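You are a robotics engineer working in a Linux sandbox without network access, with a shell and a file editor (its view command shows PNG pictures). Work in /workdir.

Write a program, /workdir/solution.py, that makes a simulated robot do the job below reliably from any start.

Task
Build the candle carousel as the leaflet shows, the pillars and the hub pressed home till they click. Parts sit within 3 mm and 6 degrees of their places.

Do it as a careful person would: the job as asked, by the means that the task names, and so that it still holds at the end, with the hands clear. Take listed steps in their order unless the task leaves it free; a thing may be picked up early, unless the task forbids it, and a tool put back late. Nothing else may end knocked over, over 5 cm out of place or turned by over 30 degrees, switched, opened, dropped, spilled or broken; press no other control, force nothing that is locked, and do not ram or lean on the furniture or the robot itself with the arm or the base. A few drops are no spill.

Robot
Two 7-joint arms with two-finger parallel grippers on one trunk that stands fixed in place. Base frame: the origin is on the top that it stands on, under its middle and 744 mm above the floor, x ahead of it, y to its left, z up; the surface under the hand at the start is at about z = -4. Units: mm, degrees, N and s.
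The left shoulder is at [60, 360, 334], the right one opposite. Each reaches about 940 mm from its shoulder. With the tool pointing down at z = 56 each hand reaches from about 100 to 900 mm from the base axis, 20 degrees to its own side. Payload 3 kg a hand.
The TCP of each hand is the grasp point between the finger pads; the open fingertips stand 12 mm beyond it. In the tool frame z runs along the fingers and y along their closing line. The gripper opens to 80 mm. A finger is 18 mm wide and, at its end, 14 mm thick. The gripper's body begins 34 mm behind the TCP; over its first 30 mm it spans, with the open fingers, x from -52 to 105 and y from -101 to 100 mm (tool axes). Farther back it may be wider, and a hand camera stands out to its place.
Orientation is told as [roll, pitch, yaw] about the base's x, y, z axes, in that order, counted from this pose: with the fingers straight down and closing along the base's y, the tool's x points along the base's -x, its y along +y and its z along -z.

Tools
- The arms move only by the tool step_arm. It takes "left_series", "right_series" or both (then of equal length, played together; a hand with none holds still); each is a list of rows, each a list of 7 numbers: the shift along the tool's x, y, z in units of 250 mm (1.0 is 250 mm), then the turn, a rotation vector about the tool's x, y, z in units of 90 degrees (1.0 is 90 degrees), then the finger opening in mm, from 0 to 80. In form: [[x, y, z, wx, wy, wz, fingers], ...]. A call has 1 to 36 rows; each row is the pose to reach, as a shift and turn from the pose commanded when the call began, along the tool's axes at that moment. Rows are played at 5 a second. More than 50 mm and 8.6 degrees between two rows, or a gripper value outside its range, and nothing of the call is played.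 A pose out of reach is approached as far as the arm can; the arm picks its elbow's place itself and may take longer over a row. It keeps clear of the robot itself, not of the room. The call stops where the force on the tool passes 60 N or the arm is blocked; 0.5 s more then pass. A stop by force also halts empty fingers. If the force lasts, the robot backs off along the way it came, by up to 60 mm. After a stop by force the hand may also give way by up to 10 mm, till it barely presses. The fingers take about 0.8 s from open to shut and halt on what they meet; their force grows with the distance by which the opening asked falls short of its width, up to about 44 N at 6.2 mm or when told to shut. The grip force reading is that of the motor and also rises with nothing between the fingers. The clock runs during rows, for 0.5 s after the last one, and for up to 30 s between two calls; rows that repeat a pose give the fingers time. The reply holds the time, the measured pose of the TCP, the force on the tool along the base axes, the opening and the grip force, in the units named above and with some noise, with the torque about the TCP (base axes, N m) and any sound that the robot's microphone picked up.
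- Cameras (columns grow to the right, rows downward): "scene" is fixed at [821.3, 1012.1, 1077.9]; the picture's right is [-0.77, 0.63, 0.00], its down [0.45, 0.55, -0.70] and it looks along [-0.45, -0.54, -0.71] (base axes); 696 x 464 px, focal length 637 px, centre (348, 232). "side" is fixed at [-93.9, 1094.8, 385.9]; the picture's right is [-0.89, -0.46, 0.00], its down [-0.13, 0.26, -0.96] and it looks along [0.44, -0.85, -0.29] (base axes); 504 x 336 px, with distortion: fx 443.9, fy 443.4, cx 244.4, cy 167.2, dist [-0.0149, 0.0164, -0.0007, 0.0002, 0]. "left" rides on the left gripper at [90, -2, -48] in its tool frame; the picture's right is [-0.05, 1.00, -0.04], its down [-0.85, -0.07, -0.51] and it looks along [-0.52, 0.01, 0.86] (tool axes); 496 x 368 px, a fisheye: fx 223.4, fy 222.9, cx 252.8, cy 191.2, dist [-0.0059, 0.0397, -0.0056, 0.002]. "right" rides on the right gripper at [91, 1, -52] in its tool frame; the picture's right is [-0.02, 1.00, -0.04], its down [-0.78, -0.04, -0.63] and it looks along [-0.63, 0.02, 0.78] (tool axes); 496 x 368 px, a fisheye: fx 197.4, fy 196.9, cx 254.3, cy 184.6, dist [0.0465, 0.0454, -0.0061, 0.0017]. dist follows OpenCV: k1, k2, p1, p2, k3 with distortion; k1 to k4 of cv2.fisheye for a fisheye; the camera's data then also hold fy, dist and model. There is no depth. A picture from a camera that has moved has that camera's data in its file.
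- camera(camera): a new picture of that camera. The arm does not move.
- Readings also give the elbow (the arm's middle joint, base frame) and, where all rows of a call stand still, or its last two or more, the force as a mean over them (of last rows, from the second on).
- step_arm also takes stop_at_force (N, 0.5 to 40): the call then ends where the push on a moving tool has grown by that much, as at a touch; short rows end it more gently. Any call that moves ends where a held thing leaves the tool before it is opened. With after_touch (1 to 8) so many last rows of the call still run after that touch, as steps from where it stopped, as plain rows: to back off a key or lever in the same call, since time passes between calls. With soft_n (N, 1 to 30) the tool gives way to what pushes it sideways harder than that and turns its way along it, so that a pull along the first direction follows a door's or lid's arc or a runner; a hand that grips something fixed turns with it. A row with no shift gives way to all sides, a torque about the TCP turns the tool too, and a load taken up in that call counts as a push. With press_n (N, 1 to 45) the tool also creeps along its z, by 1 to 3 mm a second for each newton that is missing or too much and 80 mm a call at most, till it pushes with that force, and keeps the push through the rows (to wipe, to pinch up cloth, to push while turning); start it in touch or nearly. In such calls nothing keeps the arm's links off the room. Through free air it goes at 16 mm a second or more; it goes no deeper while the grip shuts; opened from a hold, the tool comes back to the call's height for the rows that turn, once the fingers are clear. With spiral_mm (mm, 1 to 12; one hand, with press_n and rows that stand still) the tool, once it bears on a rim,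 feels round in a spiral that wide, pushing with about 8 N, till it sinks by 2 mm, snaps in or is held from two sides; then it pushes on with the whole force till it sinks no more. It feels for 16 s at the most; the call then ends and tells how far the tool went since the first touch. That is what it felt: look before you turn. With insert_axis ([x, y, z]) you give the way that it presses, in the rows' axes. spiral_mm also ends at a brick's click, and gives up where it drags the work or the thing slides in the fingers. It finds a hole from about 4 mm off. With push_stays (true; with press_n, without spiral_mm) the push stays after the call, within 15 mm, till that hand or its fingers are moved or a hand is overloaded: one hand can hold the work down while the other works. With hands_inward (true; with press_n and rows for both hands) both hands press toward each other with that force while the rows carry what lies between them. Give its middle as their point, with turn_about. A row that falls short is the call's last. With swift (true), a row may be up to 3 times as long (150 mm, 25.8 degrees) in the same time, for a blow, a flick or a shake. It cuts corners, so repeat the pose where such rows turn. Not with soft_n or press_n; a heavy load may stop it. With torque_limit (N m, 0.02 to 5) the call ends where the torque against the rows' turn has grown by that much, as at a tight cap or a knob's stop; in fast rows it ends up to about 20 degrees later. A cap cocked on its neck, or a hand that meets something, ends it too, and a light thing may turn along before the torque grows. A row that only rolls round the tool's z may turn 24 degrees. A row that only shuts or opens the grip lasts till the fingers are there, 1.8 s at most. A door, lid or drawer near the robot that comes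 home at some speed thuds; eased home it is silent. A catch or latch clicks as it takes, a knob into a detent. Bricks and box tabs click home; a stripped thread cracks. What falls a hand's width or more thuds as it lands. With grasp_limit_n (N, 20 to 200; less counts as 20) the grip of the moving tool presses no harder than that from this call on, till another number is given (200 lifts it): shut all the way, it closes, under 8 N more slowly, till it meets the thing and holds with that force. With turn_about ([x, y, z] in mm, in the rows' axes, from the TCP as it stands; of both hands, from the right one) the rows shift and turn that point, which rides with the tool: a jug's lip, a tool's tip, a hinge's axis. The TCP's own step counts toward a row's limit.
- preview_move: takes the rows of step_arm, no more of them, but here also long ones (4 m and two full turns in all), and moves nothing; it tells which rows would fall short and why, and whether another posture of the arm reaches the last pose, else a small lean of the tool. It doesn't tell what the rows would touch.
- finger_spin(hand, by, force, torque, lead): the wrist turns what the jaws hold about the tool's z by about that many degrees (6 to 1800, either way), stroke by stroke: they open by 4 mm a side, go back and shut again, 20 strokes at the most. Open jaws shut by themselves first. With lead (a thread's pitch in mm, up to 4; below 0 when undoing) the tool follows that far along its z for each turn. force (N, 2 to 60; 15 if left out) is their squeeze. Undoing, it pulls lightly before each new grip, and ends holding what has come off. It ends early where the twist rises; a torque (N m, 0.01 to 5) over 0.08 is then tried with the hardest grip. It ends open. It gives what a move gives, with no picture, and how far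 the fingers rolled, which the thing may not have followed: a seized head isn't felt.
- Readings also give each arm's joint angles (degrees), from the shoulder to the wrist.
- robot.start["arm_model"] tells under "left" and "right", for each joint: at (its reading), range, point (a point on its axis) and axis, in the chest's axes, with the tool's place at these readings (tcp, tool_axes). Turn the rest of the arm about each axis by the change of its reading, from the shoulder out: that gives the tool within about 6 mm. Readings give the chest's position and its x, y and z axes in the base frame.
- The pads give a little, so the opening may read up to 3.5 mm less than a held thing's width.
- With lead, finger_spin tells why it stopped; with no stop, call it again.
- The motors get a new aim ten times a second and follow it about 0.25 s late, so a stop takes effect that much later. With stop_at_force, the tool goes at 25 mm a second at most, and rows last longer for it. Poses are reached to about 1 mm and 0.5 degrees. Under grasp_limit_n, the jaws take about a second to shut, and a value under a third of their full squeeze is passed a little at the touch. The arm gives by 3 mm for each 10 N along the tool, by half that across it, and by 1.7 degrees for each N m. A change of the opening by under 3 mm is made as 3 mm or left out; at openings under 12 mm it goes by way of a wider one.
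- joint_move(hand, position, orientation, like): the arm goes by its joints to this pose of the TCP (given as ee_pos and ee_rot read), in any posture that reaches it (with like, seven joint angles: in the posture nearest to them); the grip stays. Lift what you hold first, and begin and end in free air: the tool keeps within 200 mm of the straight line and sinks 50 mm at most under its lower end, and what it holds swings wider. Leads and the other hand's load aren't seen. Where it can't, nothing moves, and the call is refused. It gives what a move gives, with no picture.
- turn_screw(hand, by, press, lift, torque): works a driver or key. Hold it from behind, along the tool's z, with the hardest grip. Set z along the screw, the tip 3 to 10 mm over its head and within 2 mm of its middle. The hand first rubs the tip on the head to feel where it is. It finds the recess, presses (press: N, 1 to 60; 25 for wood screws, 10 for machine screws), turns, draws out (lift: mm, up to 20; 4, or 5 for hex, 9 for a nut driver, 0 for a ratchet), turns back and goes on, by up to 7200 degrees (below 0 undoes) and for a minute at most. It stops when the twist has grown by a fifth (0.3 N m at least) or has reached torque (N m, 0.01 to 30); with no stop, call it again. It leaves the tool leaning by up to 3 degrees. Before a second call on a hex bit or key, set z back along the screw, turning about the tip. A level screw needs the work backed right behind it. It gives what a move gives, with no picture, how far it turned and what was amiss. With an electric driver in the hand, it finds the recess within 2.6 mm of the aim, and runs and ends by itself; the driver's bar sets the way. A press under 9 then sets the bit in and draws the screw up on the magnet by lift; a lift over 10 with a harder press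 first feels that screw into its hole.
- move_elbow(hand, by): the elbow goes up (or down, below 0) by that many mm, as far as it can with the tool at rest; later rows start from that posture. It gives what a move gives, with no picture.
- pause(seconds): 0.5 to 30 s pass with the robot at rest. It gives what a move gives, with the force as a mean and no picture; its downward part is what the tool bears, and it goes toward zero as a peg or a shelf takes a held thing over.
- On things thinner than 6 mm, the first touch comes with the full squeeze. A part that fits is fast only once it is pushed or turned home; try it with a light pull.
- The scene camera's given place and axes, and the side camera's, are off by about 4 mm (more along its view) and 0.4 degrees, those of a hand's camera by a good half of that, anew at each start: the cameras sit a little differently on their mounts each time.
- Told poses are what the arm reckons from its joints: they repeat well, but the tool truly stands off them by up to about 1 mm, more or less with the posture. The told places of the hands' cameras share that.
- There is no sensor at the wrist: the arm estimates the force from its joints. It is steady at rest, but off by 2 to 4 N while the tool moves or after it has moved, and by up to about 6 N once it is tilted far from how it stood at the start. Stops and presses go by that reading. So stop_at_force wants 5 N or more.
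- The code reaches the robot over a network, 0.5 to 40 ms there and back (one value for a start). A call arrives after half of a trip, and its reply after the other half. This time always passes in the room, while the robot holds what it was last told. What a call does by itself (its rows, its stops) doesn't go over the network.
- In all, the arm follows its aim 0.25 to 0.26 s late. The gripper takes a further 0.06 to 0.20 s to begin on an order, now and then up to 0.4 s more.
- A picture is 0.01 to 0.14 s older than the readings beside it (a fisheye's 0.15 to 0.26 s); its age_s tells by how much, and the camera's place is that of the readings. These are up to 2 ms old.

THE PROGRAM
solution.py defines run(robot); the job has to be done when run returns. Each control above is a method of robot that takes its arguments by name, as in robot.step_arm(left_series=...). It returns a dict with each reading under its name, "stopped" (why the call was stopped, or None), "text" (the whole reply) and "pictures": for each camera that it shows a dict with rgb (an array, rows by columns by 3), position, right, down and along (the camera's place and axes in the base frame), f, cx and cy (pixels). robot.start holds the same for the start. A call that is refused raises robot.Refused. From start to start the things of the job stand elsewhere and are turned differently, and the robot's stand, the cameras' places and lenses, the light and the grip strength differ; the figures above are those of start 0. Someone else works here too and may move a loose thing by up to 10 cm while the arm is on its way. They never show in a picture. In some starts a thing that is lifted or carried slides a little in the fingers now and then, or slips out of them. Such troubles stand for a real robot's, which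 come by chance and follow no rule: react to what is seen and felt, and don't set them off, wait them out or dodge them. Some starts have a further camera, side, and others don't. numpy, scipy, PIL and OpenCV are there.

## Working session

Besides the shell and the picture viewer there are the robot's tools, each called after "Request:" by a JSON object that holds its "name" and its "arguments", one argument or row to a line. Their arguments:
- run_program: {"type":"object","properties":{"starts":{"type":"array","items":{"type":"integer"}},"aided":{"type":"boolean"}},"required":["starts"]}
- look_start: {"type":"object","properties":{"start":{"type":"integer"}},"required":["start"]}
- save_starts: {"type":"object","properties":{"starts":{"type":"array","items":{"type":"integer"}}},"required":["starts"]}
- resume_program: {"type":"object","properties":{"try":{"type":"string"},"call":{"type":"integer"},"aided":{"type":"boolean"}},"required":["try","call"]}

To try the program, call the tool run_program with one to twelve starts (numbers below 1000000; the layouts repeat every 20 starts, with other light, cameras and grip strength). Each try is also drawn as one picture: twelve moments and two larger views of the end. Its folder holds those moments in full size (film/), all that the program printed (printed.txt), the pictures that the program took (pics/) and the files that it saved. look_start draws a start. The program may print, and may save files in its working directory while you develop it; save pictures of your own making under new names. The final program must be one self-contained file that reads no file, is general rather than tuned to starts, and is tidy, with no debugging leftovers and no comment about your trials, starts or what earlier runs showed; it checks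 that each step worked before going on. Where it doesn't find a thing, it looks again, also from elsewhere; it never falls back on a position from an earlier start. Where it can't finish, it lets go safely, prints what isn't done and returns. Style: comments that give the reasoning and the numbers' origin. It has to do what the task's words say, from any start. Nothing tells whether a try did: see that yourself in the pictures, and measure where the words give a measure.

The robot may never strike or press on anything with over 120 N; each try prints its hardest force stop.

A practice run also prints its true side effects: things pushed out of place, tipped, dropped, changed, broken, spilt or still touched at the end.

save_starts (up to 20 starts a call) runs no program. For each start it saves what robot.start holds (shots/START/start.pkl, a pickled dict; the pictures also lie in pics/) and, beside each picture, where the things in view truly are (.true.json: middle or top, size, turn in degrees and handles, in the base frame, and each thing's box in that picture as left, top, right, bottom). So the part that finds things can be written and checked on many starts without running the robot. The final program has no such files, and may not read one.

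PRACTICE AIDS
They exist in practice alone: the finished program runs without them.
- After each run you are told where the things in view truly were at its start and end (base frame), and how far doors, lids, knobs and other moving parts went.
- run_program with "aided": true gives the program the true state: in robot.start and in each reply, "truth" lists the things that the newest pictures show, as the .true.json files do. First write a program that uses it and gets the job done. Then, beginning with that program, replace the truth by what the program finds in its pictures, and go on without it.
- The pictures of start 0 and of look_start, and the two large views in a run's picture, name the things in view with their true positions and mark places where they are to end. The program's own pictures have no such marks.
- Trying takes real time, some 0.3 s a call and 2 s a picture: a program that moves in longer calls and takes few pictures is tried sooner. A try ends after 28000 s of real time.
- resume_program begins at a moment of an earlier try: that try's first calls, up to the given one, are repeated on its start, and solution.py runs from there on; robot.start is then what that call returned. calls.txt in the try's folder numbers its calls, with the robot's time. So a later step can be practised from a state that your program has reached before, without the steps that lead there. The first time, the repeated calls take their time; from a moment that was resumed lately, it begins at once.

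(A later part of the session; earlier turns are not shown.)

```bash
cd /workdir && dev/pp.sh 070_start608402 0 9999
```

```text
[338 512s] sight disc agr 0.84 n 362 d [-0.2 0.5 0.2] rot [-3.2 1.3 18.4] in seat [ 0.2 -0.2 0.2] lean 3.4 yaw 18.3 
[345 519s] search toadstool {} [] 3.4s
[347 537s] PICK toadstool right [381. 76. 89.] yaw 111 tilt 23 cost 0.4 q [ 58. 23. 0. 116. -20. 59. -41.] cpu 15
[353 547s] sight toadstool agr 0.89 n 79 d [0.3 0.8 0.6] rot [-0.1 -0.2 0. ] 
[355 550s] feel miss [ 0.2 -0.4 -0.3] dF [0.3 1.6 1. ]
[357 551s] sight toadstool agr 0.92 n 240 d [-0.1 -0.1 1. ] rot [ 0.3 0.2 -0. ] 
[360 555s] width 25.0 exp 26.8
[360 555s] PLACE toadstool right [370. 66. 91.] yaw 124 tilt 22 cost 4.1 q [ 59. 21. 0. 123. -25. 52. -48.] cpu 16
[365 561s] held toadstool agr 0.96 n 137 tcp [-0.3 -0.5 -0.1] rot [-0.1 0.1 -0.1] foot [-0.3 -0.4 -0.1] w 25.0 
[365 561s] sight disc agr 0.94 n 420 d [0.1 0.9 0.5] rot [ 1.2 -0.2 -0.4] in seat [0.1 0.2 0.6] lean 2.2 yaw 18.1 
[371 565s] held toadstool agr 0.97 n 137 tcp [ 0. -0. -0.] rot [0. 0. 0.] foot [ 0. -0. -0.] w 25.0 
[371 565s] sight disc agr 0.95 n 836 d [0. 0.1 0.1] rot [ 0. -0.1 0. ] in seat [0.2 0.2 0.6] lean 2.2 yaw 18.1 
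[376 570s] feel miss [0.8 0.8 0.4] dF [ 0.5 -1.1 2. ]
[380 574s] sight disc agr 0.85 n 536 d [ 0.1 -0.3 0.3] rot [-2.3 0.2 -0.8] in seat [0.2 0.1 0.8] lean 4.4 yaw 17.3 
[380 574s] check toadstool agr 0.85 n 94 in seat [ 0.5 -0.9 -0.2] lean 1.4 yaw -6.1 
[380 574s] sight spindle agr 0.78 n 46 d [-0.1 -0.5 0.5] rot [-2.7 0. 0.1] in seat [-0.5 -0.2 0. ] lean 2.3 yaw -39.2 
[384 590s] PICK tree left [249. 397. 49.] yaw 12 tilt 30 cost 0.0 q [-11. -7. -0. 168. 0. 49. 0.] cpu 25
[388 595s] sight tree agr 0.94 n 44 d [0.7 0. 0.1] rot [-0. 0. 0.] 
[390 598s] feel miss [ 0.7 -0.4 1.4] dF [-1.7 0. 1.6]
[392 599s] sight tree agr 0.97 n 102 d [-0.1 0.2 0.6] rot [-0.2 -0. 0. ] 
[398 604s] width 16.3 exp 16.6
[398 604s] PLACE tree left [396. 16. 101.] yaw 14 tilt 32 cost 8.5 q [ 38. 16. -0. 128. 32. 58. 28.] cpu 26
[403 613s] held tree agr 0.89 n 34 tcp [-0.2 -0.7 -0.1] rot [-0.2 -0.1 -0.1] foot [-0.3 -0.6 -0.1] w 16.3 
[403 613s] sight disc agr 0.87 n 377 d [ 0.1 -0.3 -0.8] rot [-0. 0.7 0.2] in seat [ 0.2 -0.1 -0. ] lean 4.6 yaw 17.3 
[409 617s] held tree agr 0.89 n 35 tcp [ 0. -0. 0.] rot [0. 0. 0.] foot [ 0. -0.1 0. ] w 16.3 
[409 617s] sight disc agr 0.88 n 782 d [ 0. 0.1 -0. ] rot [ 0.1 -0. 0. ] in seat [ 0.3 -0.1 -0. ] lean 4.6 yaw 17.3 
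[411 620s] feel miss [0.4 0. 0.5] dF [ 0.4 -2. 0. ]
[415 623s] sight disc agr 0.79 n 437 d [-0.2 0.3 -0.4] rot [2.7 0.9 0.8] in seat [ 0.4 0. -0.4] lean 2.8 yaw 18.2 
[415 623s] check tree agr 0.93 n 43 in seat [-0.2 -0.3 0. ] lean 0.4 yaw 36.0 
[415 623s] sight spindle agr 0.88 n 40 d [ 0.2 0.4 -0.2] rot [ 1.5 1. -0.2] in seat [-0. 0. -0.2] lean 1.6 yaw -39.3 
[415 623s] PICK bell left [297. 367. 41.] yaw 12 tilt 20 cost 0.6 q [ -2. -6. -2. 169. 5. 37. 4.] cpu 28
[421 631s] sight bell agr 0.94 n 48 d [ 0.8 0.2 -0.7] rot [ 0.1 -0. 0. ] 
[423 634s] feel miss [-0.2 0.2 0.4] dF [-1.7 -1. 1.4]
[425 636s] sight bell agr 0.95 n 143 d [-0. -0. 0.6] rot [-0. -0.1 -0. ] 
[428 639s] width 17.0 exp 19.1
[428 639s] PLACE bell left [339. 17. 92.] yaw -123 tilt 17 cost 4.4 q [ 54. 8. 1. 142. -25. 40. -48.] cpu 29
[433 647s] held bell agr 0.92 n 60 tcp [ 1.6 -0.1 1. ] rot [ 0. -0.8 0. ] foot [ 1.1 -0.1 0.8] w 16.8 
[433 647s] sight disc agr 0.69 n 546 d [-0.4 -0.2 0.1] rot [ 0.2 -0.7 -0.2] in seat [ 0.3 0.1 -0.3] lean 2.1 yaw 18.1 
[436 650s] held bell agr 0.94 n 60 tcp [-0. 0. -0.] rot [0. 0. 0.] foot [-0. 0. -0.] w 16.8 
[436 650s] sight disc agr 0.69 n 1152 d [0.1 0. 0.2] rot [-0. -0. -0.] in seat [ 0.3 0.2 -0. ] lean 2.1 yaw 18.0 
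[442 656s] feel miss [-0.2 -0.8 1.3] dF [-1.5 -1.1 4.7]
[446 660s] sight disc agr 0.64 n 599 d [-0.3 -0.9 -0.4] rot [ 2.3 -3.4 0.3] in seat [-0.3 -0.2 -0.3] lean 2.0 yaw 18.3 
[446 660s] check bell agr 0.95 n 60 in seat [-0.6 -0.6 -0.2] lean 1.8 yaw 17.9 
[446 660s] sight spindle agr 0.87 n 44 d [ 0.3 -0.1 0.2] rot [ 1.3 -2.6 39.3] in seat [ 0.1 -0.3 0. ] lean 1.5 yaw 0.0 
[446 660s] STOPPED
 
```

```bash
cd /workdir && python3 dev/build.py resume=068_start608402:335 stop=candle
```

```text
2654 lines
```

Request:
{"name": "resume_program", "arguments": {
  "try": "068_start608402",
  "call": 335
}}

```text
start 608402: the program ran to its end; ended at 571 s after 92 calls; force stops 0; side effects: the hand isn't clear of cc spindle; picture: runs/071_start608402/film.png
truly, at the start (base frame, mm): carousel base middle [368.0, 30.0, 20.0], turned -81.0 degrees; spindle middle [478.0, 236.0, 106.0], turned -87.0 degrees; carousel disc middle [292.0, 244.0, 19.0], turned -8.0 degrees; fir tree middle [250.0, 397.0, 33.0], turned -27.0 degrees; toadstool middle [241.0, 318.0, 26.0], turned 119.0 degrees; wooden bell middle [299.0, 367.0, 27.0], turned 170.0 degrees; three-armed crown middle [471.0, -229.0, 25.0], turned -90.0 degrees; vane middle [290.0, -355.0, 27.0], turned -90.0 degrees; vane middle [338.0, -354.0, 27.0], turned -90.0 degrees; vane middle [386.0, -354.0, 27.0], turned -90.0 degrees; vane middle [433.0, -354.0, 27.0], turned -90.0 degrees; vane middle [481.0, -354.0, 27.0], turned -90.0 degrees; vane middle [529.0, -353.0, 27.0], turned -90.0 degrees; small red candle middle [383.0, 371.0, 38.0], turned -171.0 degrees; small red candle middle [361.0, 337.0, 38.0], turned 164.0 degrees; small red candle middle [388.0, 280.0, 38.0],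 turned 102.0 degrees
truly, at the end (base frame, mm): carousel base middle [368.0, 30.0, 20.0], turned -81.0 degrees; spindle middle [367.0, 27.0, 122.0], turned -119.0 degrees; carousel disc middle [367.0, 29.0, 64.0], turned 39.0 degrees; fir tree middle [388.0, 2.0, 82.0], turned -54.0 degrees; toadstool middle [379.0, 60.0, 78.0], turned -82.0 degrees; wooden bell middle [334.0, 23.0, 77.0], turned 17.0 degrees; three-armed crown middle [471.0, -229.0, 25.0], turned -90.0 degrees; vane middle [290.0, -355.0, 27.0], turned -90.0 degrees; vane middle [338.0, -354.0, 27.0], turned -90.0 degrees; vane middle [386.0, -354.0, 27.0], turned -90.0 degrees; vane middle [433.0, -354.0, 27.0], turned -90.0 degrees; vane middle [481.0, -354.0, 27.0], turned -90.0 degrees; vane middle [529.0, -353.0, 27.0], turned -90.0 degrees; small red candle middle [383.0, 371.0, 38.0], turned -171.0 degrees; small red candle middle [361.0, 337.0, 38.0], turned 164.0 degrees; small red candle middle [388.0, 280.0, 38.0], turned 102.0 degrees
```

```bash
cd /workdir && dev/pp.sh 071_start608402 0 385; echo; dev/pp.sh 068_start608402 196 235;  python3 dev/calls.py 068_start608402 left 208 217 | cut -c1-150; echo; dev/pp.sh 068_start597375 180 196; python3 dev/calls.py 068_start597375 left 186 192 | cut -c1-150
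```

```text
[335 0s] PLACE toadstool left [379. 61. 93.] yaw 111 tilt 36 cost 6.4 q [ 43. 5. 4. 149. 121. 14. 40.] cpu 1
[346 467s] !! side toadstool agr 0.93 n 174 tcp [-1.6 0.3 1.6] rot [ 4.5 -0.1 3.5] foot [-1.6 -3.6 1.4] w 25.0 
[346 467s] sight disc agr 0.96 n 288 d [-0.9 1.6 -0.2] rot [-0.2 -0. -0.4] in seat [-0. 0.2 -0.2] lean 0.2 yaw -0.5 
[350 471s] held toadstool agr 0.90 n 97 tcp [ 0.1 0.1 -0.1] rot [-0.3 -0. -0.2] foot [ 0.1 0.3 -0.1] w 25.0 
[350 471s] sight disc agr 0.97 n 607 d [-0.1 0. -0. ] rot [ 0. -0.1 -0. ] in seat [-0.1 0.2 -0.2] lean 0.2 yaw -0.5 
[355 476s] feel miss [ 0.2 0.3 -0. ] dF [-0.4 0.9 1.4]
[359 479s] sight disc agr 0.78 n 408 d [ 0.4 0.1 -0.3] rot [-2.5 0.8 0.2] in seat [ 0.2 0.2 -0.4] lean 2.8 yaw -0.3 
[359 479s] check toadstool agr 0.88 n 62 in seat [-0.7 -1. -0.1] lean 1.7 yaw 90.0 
[359 479s] sight spindle agr 0.90 n 40 d [ 0.1 -0.5 0.2] rot [-2.7 0.6 -0.2] in seat [-0.4 -0.3 -0.2] lean 2.5 yaw -39.4 
[359 479s] PICK bell left [297. 367. 41.] yaw 12 tilt 20 cost 0.6 q [ -2. -6. -2. 169. 5. 37. 4.] cpu 14
[365 495s] sight bell agr 0.94 n 48 d [ 0.9 0.1 -0.8] rot [ 0. -0.1 0. ] 
[367 498s] feel miss [-0.1 0.1 -0.2] dF [0.1 0.2 0.5]
[369 499s] sight bell agr 0.95 n 145 d [-0.2 0.1 1.1] rot [ 0.1 -0. 0. ] 
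[375 505s] width 17.0 exp 19.1
[375 505s] PLACE bell left [334. 28. 91.] yaw -141 tilt 18 cost 4.2 q [ 51. 5. 2. 149. -38. 31. -54.] cpu 14
[380 513s] held bell agr 0.92 n 61 tcp [-0.1 -0.2 0. ] rot [ 0.1 -0. 0. ] foot [-0.1 -0.3 0. ] w 17.0 
[380 513s] sight disc agr 0.85 n 484 d [-0. -0.7 0.1] rot [ 0.4 -0. -0. ] in seat [ 0.1 0.1 -0.3] lean 2.4 yaw -0.3 
 

[196 266s] check disc agr 0.99 n 458 in seat [ 0.1 -0.8 0.5] lean 0.3 yaw -59.8 
[199 273s] PICK disc left [343. -35. 63.] yaw -135 tilt 71 cost 1.6 q [ 75. 34. -1. 116. -55. 87. -26.] cpu 41
[205 283s] sight disc agr 0.94 n 176 d [-1.1 -1.2 -0.8] rot [-0. 0.4 0.3] in seat [-0. -0.6 -0.7] lean 0.4 yaw -59.8 
[207 286s] feel miss [-0.1 0.6 0. ] dF [ 0. 0.9 -1. ]
[209 287s] sight disc agr 0.94 n 488 d [ 0.3 -0.2 -0.4] rot [-0.3 -0.3 -0. ] in seat [ 0.1 -0.6 -1. ] lean 0.3 yaw -59.9 
[215 292s] width 15.1 exp 16.3
[215 292s] PLACE disc left [366. 30. 74.] yaw 45 tilt 71 cost 11.0 q [ 24. 5. -0. 134. 62. 89. 38.] cpu 42
[216 293s] >> step_arm stopped in row 5 (left hand): the held thing left the tool; the commanded pose is now the measured one ['heard: thud']
[217 294s] !! Setback with the disc: the disc left the fingers
[224 302s] search disc {} [] 1.5s
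[224 302s] search disc {'fallen': True} [('[291.6 -50.8 17.3] lean 24.4 yaw -47.2', 0.96)] 1.1s
[224 302s] PICK disc left [282. -56. 41.] yaw -77 tilt 6 cost 0.0 q [ 65. 16. 1. 138. -44. 37. 28.] cpu 46
[229 311s] sight disc agr 0.98 n 443 d [ 0.3 -0.1 -0.2] rot [0.4 0.2 0.1] 
[232 314s] feel miss [ 0.2 -0.9 20.8] dF [-0.4 0.2 1.7]
[233 315s] !! Setback with the disc: the fingers touched something on their way down
 
208 pause 341.7 -36.0 62.5 F -3.1 3.1 -1.1 w 28.6 q 73 41 1 113 -56 85 -22 
210 step_ 342.1 -37.0 62.5 F -2.4 3.2 -1.5 w 28.6 q 73 41 1 113 -56 85 -22 [-0.5, 0.6, -0.1]
211 step_ 341.3 -36.3 61.3 F -2.8 3.0 -0.8 w 28.6 q 73 41 1 113 -56 85 -22 [-0.4, -0.4, 0.4]
212 step_ 342.2 -36.9 62.4 F -2.8 2.7 -1.0 w 28.6 q 73 41 1 113 -56 85 -22 [0.8, 0.7, 0.0]
213 step_ 342.1 -36.8 62.3 F -2.5 2.6 -1.1 w 28.6 q 73 41 1 113 -56 85 -22 [-0.3, -0.4, 0.2]
214 step_ 342.1 -36.8 62.2 F -2.7 2.4 -1.0 w 15.1 q 73 41 1 113 -56 85 -22 [0.0, 0.0, 0.0]
215 step_ 342.2 -36.7 70.2 F -2.5 2.7 -1.9 w 15.1 q 73 40 1 113 -56 85 -22 [7.6, 0.0, -2.6]
216 step_ 352.3 -25.5 196.4 F -3.9 2.0 -1.2 w 0.0 q 72 23 2 120 -56 91 -31 [231.7, 0.1, -65.5] heard: thud stopped in row 5 (left hand): the held thin
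217 step_ 352.4 -25.4 196.5 F -3.9 1.7 -0.9 w 19.0 q 72 23 2 120 -56 91 -31 [0.0, 0.0, 0.0]

[181 236s] check disc agr 0.97 n 355 in seat [ 0.3 0.4 -0.4] lean 0.3 yaw 119.8 
[181 236s] sight spindle agr 0.84 n 60 d [-0. -0. -0.3] rot [0.7 0.7 0. ] in seat [-0.5 -0.3 -0.3] lean 0.5 yaw 0.0 
[184 254s] PICK bell left [199. 282. 42.] yaw 42 tilt 50 cost 11.8 q [ -0. 1. -9. 166. 29. 61. 8.] cpu 49
[189 260s] sight bell agr 0.93 n 42 d [ 0.8 0.4 -0.3] rot [ 0. 0. -0.] 
[191 263s] feel miss [ 9.6 8.3 10.4] dF [-0.6 -1. -2.9]
[192 264s] !! Setback with the bell or toadstool or tree: the fingers touched something on their way down
 
186 joint 242.4 321.9 171.9 F 1.7 -1.6 -2.1 w 31.7 q -2 -17 -10 167 22 76 17 
187 step_ 245.0 323.0 92.7 F 1.2 -2.6 0.6 w 31.7 q 0 1 -9 166 29 61 8 [-62.0, -0.3, 50.4]
188 pause 244.6 323.0 92.3 F 1.4 -2.4 0.7 w 31.7 q 0 1 -9 166 29 61 8 
190 step_ 231.8 311.4 77.5 F 1.4 -0.9 -0.1 w 31.7 q 1 4 -7 167 32 58 6 [-0.5, -0.1, 23.3]
191 step_ 209.5 291.1 52.1 F 0.8 -1.9 -3.0 w 31.7 q 3 9 -4 169 41 52 1 [-0.1, -0.0, 55.9] left hand out of reach, approached as far as the arm can: ro
192 step_ 244.4 323.3 92.0 F 1.7 -2.3 -1.4 w 31.7 q 0 1 -9 166 29 61 8 [0.5, 0.3, -62.2]
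```

```bash
cd /workdir && python3 - <<'E'
import sys; sys.path.insert(0,'dev')
from ed import *
sub('k_','"the fingers touched something on their way down"','"the fingers stopped short on their way down"')
E
awk 'length>120{print FILENAME": "FNR}' src/*.py; python3 dev/build.py; df -h /workdir | tail -1
```

```text
2654 lines
/dev/vda        252G  5.5G   76G   7% /
```

Request:
{"name": "run_program", "arguments": {
  "starts": [820436,931457,142478,253499,364500,475521,586542,697563,708584,819605,920626,131647]
}}

```text
start 820436: the program ran to its end; ended at 1211 s after 1021 calls; force stops 0; side effects: none; picture: runs/072_start820436/film.png
truly, at the start (base frame, mm): carousel base middle [335.0, 9.0, 15.0], turned -46.0 degrees; spindle middle [461.0, 194.0, 98.0], turned -90.0 degrees; carousel disc middle [282.0, 206.0, 14.0], turned -155.0 degrees; fir tree middle [233.0, 290.0, 27.0], turned 131.0 degrees; toadstool middle [249.0, 386.0, 20.0], turned 55.0 degrees; wooden bell middle [272.0, 321.0, 21.0], turned 64.0 degrees; three-armed crown middle [412.0, -260.0, 19.0], turned 56.0 degrees; vane middle [269.0, -436.0, 21.0], turned -85.0 degrees; vane middle [316.0, -433.0, 21.0], turned -85.0 degrees; vane middle [362.0, -429.0, 21.0], turned -85.0 degrees; vane middle [409.0, -425.0, 21.0], turned -85.0 degrees; vane middle [455.0, -421.0, 21.0], turned -85.0 degrees; vane middle [501.0, -417.0, 21.0], turned -85.0 degrees; small red candle middle [370.0, 330.0, 32.0], turned -30.0 degrees; small red candle middle [349.0, 290.0, 32.0], turned -95.0 degrees; small red candle middle [347.0, 230.0, 32.0], turned 18.0 degrees
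truly, at the end (base frame, mm): carousel base middle [335.0, 7.0, 15.0], turned -45.0 degrees; spindle middle [336.0, 7.0, 114.0], turned -119.0 degrees; carousel disc middle [335.0, 7.0, 57.0], turned -172.0 degrees; fir tree middle [331.0, 39.0, 76.0], turned -149.0 degrees; toadstool middle [310.0, -13.0, 70.0], turned -141.0 degrees; wooden bell middle [365.0, -5.0, 70.0], turned 71.0 degrees; three-armed crown middle [348.0, 19.0, 180.0], turned 45.0 degrees; vane middle [320.0, -51.0, 236.0], turned -106.0 degrees; vane middle [354.0, 65.0, 236.0], turned 74.0 degrees; vane middle [378.0, -37.0, 236.0], turned -46.0 degrees; vane middle [295.0, 50.0, 236.0], turned 134.0 degrees; vane middle [278.0, -7.0, 236.0], turned -166.0 degrees; vane middle [395.0, 21.0, 235.0], turned 14.0 degrees; small red candle middle [282.0, -46.0, 48.0], turned 109.0 degrees; small red candle middle [316.0, 79.0, 48.0], turned 95.0 degrees; small red candle middle [407.0, -13.0, 48.0], turned -11.0 degrees

start 931457: the program ran to its end; ended at 1147 s after 960 calls; force stops 0; side effects: none; picture: runs/072_start931457/film.png
truly, at the start (base frame, mm): carousel base middle [368.0, 20.0, 16.0], turned -91.0 degrees; spindle middle [475.0, 227.0, 100.0], turned -83.0 degrees; carousel disc middle [277.0, 235.0, 15.0], turned -30.0 degrees; fir tree middle [220.0, 295.0, 28.0], turned 29.0 degrees; toadstool middle [269.0, 364.0, 22.0], turned 59.0 degrees; wooden bell middle [209.0, 395.0, 23.0], turned 80.0 degrees; three-armed crown middle [444.0, -240.0, 19.0], turned -70.0 degrees; vane middle [272.0, -460.0, 22.0], turned -81.0 degrees; vane middle [318.0, -453.0, 22.0], turned -81.0 degrees; vane middle [365.0, -446.0, 22.0], turned -81.0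 degrees; vane middle [411.0, -439.0, 22.0], turned -81.0 degrees; vane middle [458.0, -432.0, 22.0], turned -81.0 degrees; vane middle [504.0, -425.0, 22.0], turned -81.0 degrees; small red candle middle [366.0, 353.0, 33.0], turned 19.0 degrees; small red candle middle [372.0, 308.0, 33.0], turned 132.0 degrees; small red candle middle [377.0, 263.0, 33.0], turned -94.0 degrees
truly, at the end (base frame, mm): carousel base middle [367.0, 20.0, 16.0], turned -91.0 degrees; spindle middle [368.0, 21.0, 116.0], turned -118.0 degrees; carousel disc middle [367.0, 21.0, 59.0], turned 29.0 degrees; fir tree middle [383.0, -8.0, 78.0], turned 33.0 degrees; toadstool middle [385.0, 50.0, 71.0], turned 82.0 degrees; wooden bell middle [334.0, 22.0, 72.0], turned -107.0 degrees; three-armed crown middle [385.0, 20.0, 183.0], turned -1.0 degrees; vane middle [316.0, 53.0, 239.0], turned 149.0 degrees; vane middle [315.0, -8.0, 240.0], turned -151.0 degrees; vane middle [421.0, -10.0, 239.0], turned -31.0 degrees; vane middle [367.0, -39.0, 240.0], turned -91.0 degrees; vane middle [369.0, 82.0, 239.0], turned 89.0 degrees; vane middle [422.0, 51.0, 239.0], turned 29.0 degrees; small red candle middle [407.0, 85.0, 49.0], turned 163.0 degrees; small red candle middle [293.0, 21.0, 49.0], turned 70.0 degrees; small red candle middle [405.0, -46.0, 50.0], turned -64.0 degrees

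start 142478: the program ran to its end; ended at 1154 s after 944 calls; force stops 0; side effects: none; picture: runs/072_start142478/film.png
truly, at the start (base frame, mm): carousel base middle [367.0, -129.0, 15.0], turned -102.0 degrees; spindle middle [431.0, 104.0, 103.0], turned -89.0 degrees; carousel disc middle [220.0, 137.0, 14.0], turned -45.0 degrees; fir tree middle [243.0, 257.0, 28.0], turned -89.0 degrees; toadstool middle [195.0, 221.0, 21.0], turned 113.0 degrees; wooden bell middle [176.0, 298.0, 22.0], turned 34.0 degrees; three-armed crown middle [419.0, -408.0, 19.0], turned 83.0 degrees; vane middle [214.0, -549.0, 21.0], turned -90.0 degrees; vane middle [263.0, -549.0, 21.0], turned -90.0 degrees; vane middle [312.0, -549.0, 21.0], turned -90.0 degrees; vane middle [361.0, -548.0, 21.0], turned -90.0 degrees; vane middle [410.0, -548.0, 21.0], turned -90.0 degrees; vane middle [460.0, -547.0, 21.0], turned -90.0 degrees; small red candle middle [331.0, 245.0, 33.0], turned 163.0 degrees; small red candle middle [332.0, 198.0, 33.0], turned -61.0 degrees; small red candle middle [334.0, 151.0, 33.0], turned -145.0 degrees
truly, at the end (base frame, mm): carousel base middle [367.0, -129.0, 15.0], turned -102.0 degrees; spindle middle [367.0, -129.0, 120.0], turned -111.0 degrees; carousel disc middle [367.0, -130.0, 60.0], turned 138.0 degrees; fir tree middle [390.0, -104.0, 79.0], turned 43.0 degrees; toadstool middle [334.0, -122.0, 73.0], turned -26.0 degrees; wooden bell middle [378.0, -162.0, 74.0], turned 10.0 degrees; three-armed crown middle [355.0, -142.0, 189.0], turned -132.0 degrees; vane middle [353.0, -190.0, 249.0], turned -103.0 degrees; vane middle [307.0, -146.0, 249.0], turned -163.0 degrees; vane middle [322.0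, -84.0, 249.0], turned 137.0 degrees; vane middle [414.0, -172.0, 248.0], turned -44.0 degrees; vane middle [429.0, -110.0, 248.0], turned 17.0 degrees; vane middle [383.0, -66.0, 248.0], turned 77.0 degrees; small red candle middle [391.0, -204.0, 50.0], turned -149.0 degrees; small red candle middle [290.0, -113.0, 50.0], turned -122.0 degrees; small red candle middle [420.0, -70.0, 50.0], turned -49.0 degrees

start 253499: the program ran to its end; ended at 1223 s after 999 calls; force stops 0; side effects: none; picture: runs/072_start253499/film.png
truly, at the start (base frame, mm): carousel base middle [334.0, 26.0, 18.0], turned -101.0 degrees; spindle middle [515.0, 238.0, 106.0], turned -97.0 degrees; carousel disc middle [293.0, 279.0, 18.0], turned -22.0 degrees; fir tree middle [377.0, 405.0, 31.0], turned 164.0 degrees; toadstool middle [277.0, 374.0, 24.0], turned 114.0 degrees; wooden bell middle [283.0, 484.0, 25.0], turned -125.0 degrees; three-armed crown middle [375.0, -170.0, 15.0], turned -88.0 degrees; vane middle [213.0, -406.0, 25.0], turned -90.0 degrees; vane middle [262.0, -406.0, 25.0], turned -90.0 degrees; vane middle [311.0, -406.0, 25.0], turned -90.0 degrees; vane middle [360.0, -405.0, 25.0], turned -90.0 degrees; vane middle [408.0, -405.0, 25.0], turned -90.0 degrees; vane middle [457.0, -405.0, 25.0], turned -90.0 degrees; small red candle middle [438.0, 386.0, 37.0], turned -97.0 degrees; small red candle middle [432.0, 339.0, 37.0], turned -153.0 degrees; small red candle middle [426.0, 293.0, 37.0], turned -17.0 degrees
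truly, at the end (base frame, mm): carousel base middle [334.0, 27.0, 18.0], turned -101.0 degrees; spindle middle [334.0, 27.0, 122.0], turned -137.0 degrees; carousel disc middle [333.0, 27.0, 63.0], turned 18.0 degrees; fir tree middle [344.0, -6.0, 83.0], turned -33.0 degrees; toadstool middle [356.0, 53.0, 76.0], turned 113.0 degrees; wooden bell middle [300.0, 34.0, 77.0], turned 61.0 degrees; three-armed crown middle [322.0, 14.0, 192.0], turned -131.0 degrees; vane middle [275.0, 7.0, 251.0], turned -161.0 degrees; vane middle [395.0, 48.0, 250.0], turned 19.0 degrees; vane middle [323.0, -35.0, 251.0], turned -101.0 degrees; vane middle [383.0, -14.0, 250.0], turned -41.0 degrees; vane middle [347.0, 90.0, 250.0], turned 79.0 degrees; vane middle [287.0, 69.0, 251.0], turned 139.0 degrees; small red candle middle [257.0, 42.0, 53.0], turned -62.0 degrees; small red candle middle [359.0, -47.0, 53.0], turned -140.0 degrees; small red candle middle [384.0, 86.0, 53.0], turned 91.0 degrees

start 364500: the program ran to its end; ended at 1252 s after 951 calls; force stops 0; side effects: none; picture: runs/072_start364500/film.png
truly, at the start (base frame, mm): carousel base middle [362.0, 183.0, 17.0], turned -105.0 degrees; spindle middle [481.0, 424.0, 100.0], turned -81.0 degrees; carousel disc middle [292.0, 418.0, 16.0], turned -76.0 degrees; fir tree middle [227.0, 486.0, 29.0], turned -48.0 degrees; toadstool middle [205.0, 581.0, 23.0], turned 109.0 degrees; wooden bell middle [306.0, 544.0, 24.0], turned 148.0 degrees; three-armed crown middle [416.0, -66.0, 19.0], turned 76.0 degrees; vane middle [229.0, -225.0, 23.0], turned -95.0 degrees; vane middle [275.0, -229.0, 23.0], turned -95.0 degrees; vane middle [321.0, -234.0, 23.0], turned -95.0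 degrees; vane middle [367.0, -238.0, 23.0], turned -95.0 degrees; vane middle [413.0, -242.0, 23.0], turned -95.0 degrees; vane middle [459.0, -247.0, 23.0], turned -95.0 degrees; small red candle middle [352.0, 531.0, 34.0], turned -41.0 degrees; small red candle middle [351.0, 491.0, 34.0], turned -1.0 degrees; small red candle middle [363.0, 449.0, 34.0], turned 20.0 degrees
truly, at the end (base frame, mm): carousel base middle [364.0, 182.0, 17.0], turned -105.0 degrees; spindle middle [364.0, 182.0, 116.0], turned -122.0 degrees; carousel disc middle [364.0, 182.0, 60.0], turned 132.0 degrees; fir tree middle [388.0, 204.0, 78.0], turned -41.0 degrees; toadstool middle [333.0, 192.0, 72.0], turned -105.0 degrees; wooden bell middle [371.0, 151.0, 73.0], turned -80.0 degrees; three-armed crown middle [352.0, 170.0, 181.0], turned -135.0 degrees; vane middle [406.0, 138.0, 237.0], turned -47.0 degrees; vane middle [424.0, 195.0, 237.0], turned 13.0 degrees; vane middle [325.0, 225.0, 237.0], turned 133.0 degrees; vane middle [383.0, 239.0, 237.0], turned 73.0 degrees; vane middle [347.0, 124.0, 237.0], turned -107.0 degrees; vane middle [307.0, 168.0, 237.0], turned -167.0 degrees; small red candle middle [416.0, 235.0, 50.0], turned -150.0 degrees; small red candle middle [292.0, 201.0, 50.0], turned -44.0 degrees; small red candle middle [383.0, 111.0, 50.0], turned -6.0 degrees

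start 475521: the program ran to its end; ended at 1161 s after 942 calls; force stops 0; side effects: none; picture: runs/072_start475521/film.png
truly, at the start (base frame, mm): carousel base middle [347.0, -69.0, 19.0], turned -66.0 degrees; spindle middle [455.0, 191.0, 104.0], turned -97.0 degrees; carousel disc middle [263.0, 238.0, 18.0], turned 39.0 degrees; fir tree middle [237.0, 403.0, 31.0], turned 124.0 degrees; toadstool middle [215.0, 341.0, 24.0], turned 171.0 degrees; wooden bell middle [280.0, 372.0, 25.0], turned -32.0 degrees; three-armed crown middle [385.0, -327.0, 23.0], turned -99.0 degrees; vane middle [188.0, -423.0, 25.0], turned -99.0 degrees; vane middle [235.0, -430.0, 25.0], turned -99.0 degrees; vane middle [282.0, -437.0, 25.0], turned -99.0 degrees; vane middle [329.0, -444.0, 25.0], turned -99.0 degrees; vane middle [376.0, -451.0, 25.0], turned -99.0 degrees; vane middle [423.0, -459.0, 25.0], turned -99.0 degrees; small red candle middle [379.0, 340.0, 36.0], turned -65.0 degrees; small red candle middle [348.0, 306.0, 36.0], turned -52.0 degrees; small red candle middle [356.0, 225.0, 36.0], turned 5.0 degrees
truly, at the end (base frame, mm): carousel base middle [348.0, -69.0, 19.0], turned -66.0 degrees; spindle middle [348.0, -68.0, 120.0], turned -132.0 degrees; carousel disc middle [348.0, -68.0, 62.0], turned 173.0 degrees; fir tree middle [352.0, -35.0, 81.0], turned -92.0 degrees; toadstool middle [317.0, -81.0, 75.0], turned 70.0 degrees; wooden bell middle [375.0, -88.0, 76.0], turned -15.0 degrees; three-armed crown middle [334.0, -58.0, 188.0], turned 144.0 degrees; vane middle [310.0, -116.0, 245.0], turned -128.0 degrees; vane middle [371.0, -125.0, 245.0], turned -68.0 degrees; vane middle [287.0, -59.0, 245.0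], turned 172.0 degrees; vane middle [386.0, -19.0, 244.0], turned 52.0 degrees; vane middle [409.0, -76.0, 244.0], turned -8.0 degrees; vane middle [325.0, -11.0, 244.0], turned 112.0 degrees; small red candle middle [409.0, -113.0, 52.0], turned 20.0 degrees; small red candle middle [356.0, 6.0, 53.0], turned 127.0 degrees; small red candle middle [278.0, -100.0, 52.0], turned -116.0 degrees

start 586542: the program ran to its end; ended at 1203 s after 1015 calls; force stops 0; side effects: none; picture: runs/072_start586542/film.png
truly, at the start (base frame, mm): carousel base middle [368.0, 30.0, 20.0], turned -81.0 degrees; spindle middle [478.0, 236.0, 106.0], turned -87.0 degrees; carousel disc middle [292.0, 244.0, 19.0], turned -8.0 degrees; fir tree middle [250.0, 397.0, 33.0], turned -27.0 degrees; toadstool middle [241.0, 318.0, 26.0], turned 119.0 degrees; wooden bell middle [299.0, 367.0, 27.0], turned 170.0 degrees; three-armed crown middle [471.0, -229.0, 25.0], turned -90.0 degrees; vane middle [290.0, -355.0, 27.0], turned -90.0 degrees; vane middle [338.0, -354.0, 27.0], turned -90.0 degrees; vane middle [386.0, -354.0, 27.0], turned -90.0 degrees; vane middle [433.0, -354.0, 27.0], turned -90.0 degrees; vane middle [481.0, -354.0, 27.0], turned -90.0 degrees; vane middle [529.0, -353.0, 27.0], turned -90.0 degrees; small red candle middle [383.0, 371.0, 38.0], turned -171.0 degrees; small red candle middle [361.0, 337.0, 38.0], turned 164.0 degrees; small red candle middle [388.0, 280.0, 38.0], turned 102.0 degrees
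truly, at the end (base frame, mm): carousel base middle [368.0, 30.0, 20.0], turned -81.0 degrees; spindle middle [368.0, 30.0, 122.0], turned -117.0 degrees; carousel disc middle [367.0, 30.0, 64.0], turned -81.0 degrees; fir tree middle [334.0, 25.0, 83.0], turned -162.0 degrees; toadstool middle [389.0, 4.0, 76.0], turned 146.0 degrees; wooden bell middle [379.0, 61.0, 77.0], turned -174.0 degrees; three-armed crown middle [361.0, 13.0, 190.0], turned -111.0 degrees; vane middle [415.0, 69.0, 247.0], turned 40.0 degrees; vane middle [310.0, 51.0, 247.0], turned 160.0 degrees; vane middle [321.0, -10.0, 247.0], turned -140.0 degrees; vane middle [357.0, 90.0, 247.0], turned 100.0 degrees; vane middle [379.0, -31.0, 247.0], turned -80.0 degrees; vane middle [426.0, 9.0, 247.0], turned -20.0 degrees; small red candle middle [395.0, 101.0, 54.0], turned -64.0 degrees; small red candle middle [292.0, 18.0, 54.0], turned 101.0 degrees; small red candle middle [416.0, -29.0, 54.0], turned 100.0 degrees

start 697563: the program ran to its end; ended at 1208 s after 990 calls; force stops 0; side effects: none; picture: runs/072_start697563/film.png
truly, at the start (base frame, mm): carousel base middle [327.0, 5.0, 16.0], turned -105.0 degrees; spindle middle [485.0, 197.0, 99.0], turned -85.0 degrees; carousel disc middle [288.0, 190.0, 15.0], turned 21.0 degrees; fir tree middle [264.0, 276.0, 28.0], turned 85.0 degrees; toadstool middle [217.0, 385.0, 21.0], turned 19.0 degrees; wooden bell middle [308.0, 334.0, 22.0], turned -125.0 degrees; three-armed crown middle [436.0, -254.0, 20.0], turned -15.0 degrees; vane middle [260.0, -456.0, 22.0], turned -81.0 degrees; vane middle [307.0, -449.0, 22.0], turned -81.0 degrees; vane middle [353.0, -442.0, 22.0], turned -81.0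 degrees; vane middle [399.0, -435.0, 22.0], turned -81.0 degrees; vane middle [445.0, -428.0, 22.0], turned -81.0 degrees; vane middle [491.0, -421.0, 22.0], turned -81.0 degrees; small red candle middle [381.0, 325.0, 33.0], turned -85.0 degrees; small red candle middle [385.0, 280.0, 33.0], turned 59.0 degrees; small red candle middle [389.0, 236.0, 33.0], turned 96.0 degrees
truly, at the end (base frame, mm): carousel base middle [327.0, 5.0, 16.0], turned -105.0 degrees; spindle middle [327.0, 5.0, 115.0], turned -110.0 degrees; carousel disc middle [326.0, 5.0, 59.0], turned 136.0 degrees; fir tree middle [350.0, 29.0, 77.0], turned 154.0 degrees; toadstool middle [295.0, 14.0, 71.0], turned -139.0 degrees; wooden bell middle [335.0, -26.0, 72.0], turned 173.0 degrees; three-armed crown middle [344.0, 1.0, 182.0], turned -15.0 degrees; vane middle [313.0, -53.0, 238.0], turned -104.0 degrees; vane middle [342.0, 65.0, 237.0], turned 76.0 degrees; vane middle [270.0, -11.0, 238.0], turned -164.0 degrees; vane middle [284.0, 48.0, 238.0], turned 136.0 degrees; vane middle [371.0, -36.0, 238.0], turned -44.0 degrees; vane middle [386.0, 23.0, 237.0], turned 16.0 degrees; small red candle middle [255.0, 24.0, 49.0], turned -173.0 degrees; small red candle middle [380.0, 58.0, 49.0], turned 176.0 degrees; small red candle middle [347.0, -68.0, 49.0], turned 118.0 degrees

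start 708584: the program ran to its end; ended at 1130 s after 933 calls; force stops 0; side effects: none; picture: runs/072_start708584/film.png
truly, at the start (base frame, mm): carousel base middle [349.0, -104.0, 18.0], turned -54.0 degrees; spindle middle [510.0, 120.0, 102.0], turned -94.0 degrees; carousel disc middle [329.0, 153.0, 18.0], turned -173.0 degrees; fir tree middle [362.0, 276.0, 31.0], turned 59.0 degrees; toadstool middle [314.0, 224.0, 24.0], turned -159.0 degrees; wooden bell middle [303.0, 300.0, 25.0], turned 143.0 degrees; three-armed crown middle [437.0, -325.0, 19.0], turned 143.0 degrees; vane middle [219.0, -476.0, 25.0], turned -105.0 degrees; vane middle [264.0, -488.0, 25.0], turned -105.0 degrees; vane middle [309.0, -500.0, 25.0], turned -105.0 degrees; vane middle [354.0, -512.0, 25.0], turned -105.0 degrees; vane middle [399.0, -524.0, 25.0], turned -105.0 degrees; vane middle [444.0, -537.0, 25.0], turned -105.0 degrees; small red candle middle [428.0, 260.0, 36.0], turned -94.0 degrees; small red candle middle [425.0, 215.0, 36.0], turned 123.0 degrees; small red candle middle [437.0, 147.0, 36.0], turned 17.0 degrees
truly, at the end (base frame, mm): carousel base middle [349.0, -104.0, 18.0], turned -53.0 degrees; spindle middle [349.0, -104.0, 118.0], turned -134.0 degrees; carousel disc middle [349.0, -104.0, 61.0], turned -174.0 degrees; fir tree middle [345.0, -72.0, 80.0], turned 166.0 degrees; toadstool middle [322.0, -124.0, 74.0], turned 122.0 degrees; wooden bell middle [379.0, -117.0, 74.0], turned 179.0 degrees; three-armed crown middle [333.0, -97.0, 184.0], turned 157.0 degrees; vane middle [385.0, -152.0, 240.0], turned -54.0 degrees; vane middle [325.0, -158.0, 240.0], turned -114.0 degrees; vane middle [290.0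, -110.0, 240.0], turned -174.0 degrees; vane middle [314.0, -55.0, 240.0], turned 126.0 degrees; vane middle [374.0, -48.0, 240.0], turned 66.0 degrees; vane middle [410.0, -97.0, 240.0], turned 6.0 degrees; small red candle middle [341.0, -30.0, 52.0], turned 170.0 degrees; small red candle middle [289.0, -148.0, 52.0], turned 64.0 degrees; small red candle middle [418.0, -134.0, 52.0], turned 41.0 degrees

start 819605: the program ran to its end; ended at 1150 s after 939 calls; force stops 0; side effects: none; picture: runs/072_start819605/film.png
truly, at the start (base frame, mm): carousel base middle [355.0, -36.0, 16.0], turned -109.0 degrees; spindle middle [470.0, 148.0, 101.0], turned -96.0 degrees; carousel disc middle [282.0, 203.0, 15.0], turned 4.0 degrees; fir tree middle [327.0, 305.0, 28.0], turned 1.0 degrees; toadstool middle [250.0, 288.0, 22.0], turned -153.0 degrees; wooden bell middle [244.0, 371.0, 23.0], turned -140.0 degrees; three-armed crown middle [403.0, -296.0, 20.0], turned -96.0 degrees; vane middle [199.0, -390.0, 23.0], turned -103.0 degrees; vane middle [245.0, -401.0, 23.0], turned -103.0 degrees; vane middle [291.0, -411.0, 23.0], turned -103.0 degrees; vane middle [337.0, -422.0, 23.0], turned -103.0 degrees; vane middle [383.0, -433.0, 23.0], turned -103.0 degrees; vane middle [429.0, -443.0, 23.0], turned -103.0 degrees; small red candle middle [395.0, 294.0, 34.0], turned 71.0 degrees; small red candle middle [390.0, 249.0, 34.0], turned 83.0 degrees; small red candle middle [374.0, 177.0, 34.0], turned 5.0 degrees
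truly, at the end (base frame, mm): carousel base middle [356.0, -36.0, 16.0], turned -109.0 degrees; spindle middle [357.0, -36.0, 117.0], turned -118.0 degrees; carousel disc middle [356.0, -36.0, 60.0], turned 15.0 degrees; fir tree middle [365.0, -68.0, 78.0], turned 100.0 degrees; toadstool middle [380.0, -13.0, 72.0], turned -48.0 degrees; wooden bell middle [324.0, -27.0, 73.0], turned 107.0 degrees; three-armed crown middle [373.0, -42.0, 184.0], turned -19.0 degrees; vane middle [316.0, 9.0, 241.0], turned 133.0 degrees; vane middle [298.0, -49.0, 241.0], turned -167.0 degrees; vane middle [339.0, -94.0, 241.0], turned -107.0 degrees; vane middle [417.0, -22.0, 240.0], turned 13.0 degrees; vane middle [375.0, 22.0, 240.0], turned 73.0 degrees; vane middle [399.0, -81.0, 240.0], turned -47.0 degrees; small red candle middle [285.0, -12.0, 50.0], turned -78.0 degrees; small red candle middle [372.0, -110.0, 50.0], turned 87.0 degrees; small red candle middle [413.0, 14.0, 50.0], turned -98.0 degrees

start 920626: the program ran to its end; ended at 1245 s after 1021 calls; force stops 0; side effects: none; picture: runs/072_start920626/film.png
truly, at the start (base frame, mm): carousel base middle [302.0, 40.0, 18.0], turned -74.0 degrees; spindle middle [467.0, 222.0, 104.0], turned -90.0 degrees; carousel disc middle [261.0, 242.0, 17.0], turned 22.0 degrees; fir tree middle [307.0, 369.0, 31.0], turned -128.0 degrees; toadstool middle [247.0, 323.0, 24.0], turned -1.0 degrees; wooden bell middle [223.0, 421.0, 25.0], turned 6.0 degrees; three-armed crown middle [354.0, -256.0, 22.0], turned -67.0 degrees; vane middle [248.0, -459.0, 24.0], turned -69.0 degrees; vane middle [293.0, -441.0, 24.0], turned -69.0 degrees; vane middle [337.0, -424.0, 24.0], turned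 -69.0 degrees; vane middle [382.0, -406.0, 24.0], turned -69.0 degrees; vane middle [427.0, -389.0, 24.0], turned -69.0 degrees; vane middle [472.0, -372.0, 24.0], turned -69.0 degrees; small red candle middle [346.0, 367.0, 36.0], turned -148.0 degrees; small red candle middle [372.0, 314.0, 36.0], turned -140.0 degrees; small red candle middle [372.0, 268.0, 36.0], turned 19.0 degrees
truly, at the end (base frame, mm): carousel base middle [252.0, 44.0, 18.0], turned -75.0 degrees; spindle middle [252.0, 44.0, 121.0], turned -134.0 degrees; carousel disc middle [252.0, 44.0, 62.0], turned -76.0 degrees; fir tree middle [219.0, 36.0, 82.0], turned 109.0 degrees; toadstool middle [275.0, 20.0, 75.0], turned -83.0 degrees; wooden bell middle [261.0, 76.0, 76.0], turned 14.0 degrees; three-armed crown middle [247.0, 27.0, 189.0], turned -105.0 degrees; vane middle [312.0, 28.0, 247.0], turned -16.0 degrees; small red candle middle [272.0, 117.0, 52.0], turned -85.0 degrees; small red candle middle [177.0, 24.0, 52.0], turned 174.0 degrees; small red candle middle [306.0, -11.0, 52.0], turned 70.0 degrees; pillar middle [233.0, -25.0, 106.0], turned -103.0 degrees; pillar middle [202.0, 94.0, 106.0], turned -146.0 degrees; pillar middle [320.0, 61.0, 106.0], turned 32.0 degrees; vane hub middle [252.0, 45.0, 229.0], turned -16.0 degrees

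start 131647: the program ran to its end; ended at 1135 s after 947 calls; force stops 0; side effects: none; picture: runs/072_start131647/film.png
truly, at the start (base frame, mm): carousel base middle [397.0, -70.0, 21.0], turned -80.0 degrees; spindle middle [419.0, 125.0, 105.0], turned -101.0 degrees; carousel disc middle [225.0, 180.0, 20.0], turned -114.0 degrees; fir tree middle [287.0, 284.0, 33.0], turned 80.0 degrees; toadstool middle [203.0, 252.0, 26.0], turned -99.0 degrees; wooden bell middle [236.0, 333.0, 27.0], turned 6.0 degrees; three-armed crown middle [398.0, -365.0, 25.0], turned 114.0 degrees; vane middle [224.0, -525.0, 27.0], turned -97.0 degrees; vane middle [271.0, -531.0, 27.0], turned -97.0 degrees; vane middle [318.0, -537.0, 27.0], turned -97.0 degrees; vane middle [364.0, -542.0, 27.0], turned -97.0 degrees; vane middle [411.0, -548.0, 27.0], turned -97.0 degrees; vane middle [458.0, -554.0, 27.0], turned -97.0 degrees; small red candle middle [353.0, 275.0, 38.0], turned 106.0 degrees; small red candle middle [345.0, 230.0, 38.0], turned -170.0 degrees; small red candle middle [336.0, 186.0, 38.0], turned 95.0 degrees
truly, at the end (base frame, mm): carousel base middle [339.0, -27.0, 21.0], turned -80.0 degrees; spindle middle [339.0, -27.0, 121.0], turned -133.0 degrees; carousel disc middle [339.0, -28.0, 64.0], turned 160.0 degrees; fir tree middle [350.0, 4.0, 83.0], turned -148.0 degrees; toadstool middle [306.0, -33.0, 76.0], turned 75.0 degrees; wooden bell middle [360.0, -53.0, 77.0], turned -46.0 degrees; three-armed crown middle [327.0, -13.0, 188.0], turned 130.0 degrees; vane middle [351.0, -86.0, 245.0], turned -79.0 degrees; vane middle [281.0, -6.0, 245.0], turned 161.0 degrees; vane middle [293.0, -66.0, 245.0],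 turned -139.0 degrees; vane middle [327.0, 34.0, 244.0], turned 101.0 degrees; vane middle [397.0, -45.0, 245.0], turned -19.0 degrees; vane middle [385.0, 15.0, 244.0], turned 41.0 degrees; small red candle middle [387.0, -85.0, 54.0], turned -125.0 degrees; small red candle middle [365.0, 43.0, 54.0], turned 7.0 degrees; small red candle middle [264.0, -40.0, 54.0], turned 92.0 degrees
```

```bash
cd /workdir; grep -a "Setback\|Not done\|is built\|not where\|!! check" runs/072_*/printed.txt | sed 's/runs.072_start//; s/.printed.txt//; s/  */ /g' | cut -c1-170
```

```text
131647:[33 62s] !! The base is not where it was.
131647:[263 381s] !! check toadstool agr 0.64 n 52 in seat [ 0.1 0. -0. ] lean 0.1 yaw -18.0 
131647:[900 1075s] !! Setback with the vane: the vane slid in the fingers
131647:[947 1135s] !! The carousel is built.
142478:[944 1154s] !! The carousel is built.
253499:[391 516s] !! Setback with the candle: the candle left the fingers
253499:[434 574s] !! The pillar is not where it was.
253499:[440 581s] !! Setback with the pillar: something was moved
253499:[999 1222s] !! The carousel is built.
364500:[463 694s] !! Setback with the pillar: the pillar slid in the fingers
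364500:[951 1252s] !! The carousel is built.
475521:[942 1161s] !! The carousel is built.
586542:[1015 1203s] !! The carousel is built.
697563:[990 1208s] !! The carousel is built.
708584:[933 1130s] !! The carousel is built.
819605:[939 1150s] !! The carousel is built.
820436:[107 161s] !! The disc is not where it was.
820436:[113 168s] !! Setback with the disc: something was moved
820436:[425 556s] !! Setback with the candle: it found no way in
820436:[1021 1211s] !! The carousel is built.
920626:[61 103s] !! The base is not where it was.
920626:[442 591s] !! Setback with the candle: joint_move was refused: it found no way there; nothing moved
920626:[1021 1245s] !! The carousel is built.
931457:[386 516s] !! Setback with the candle: joint_move was refused: it found no way there; nothing moved
931457:[960 1147s] !! The carousel is built.
```

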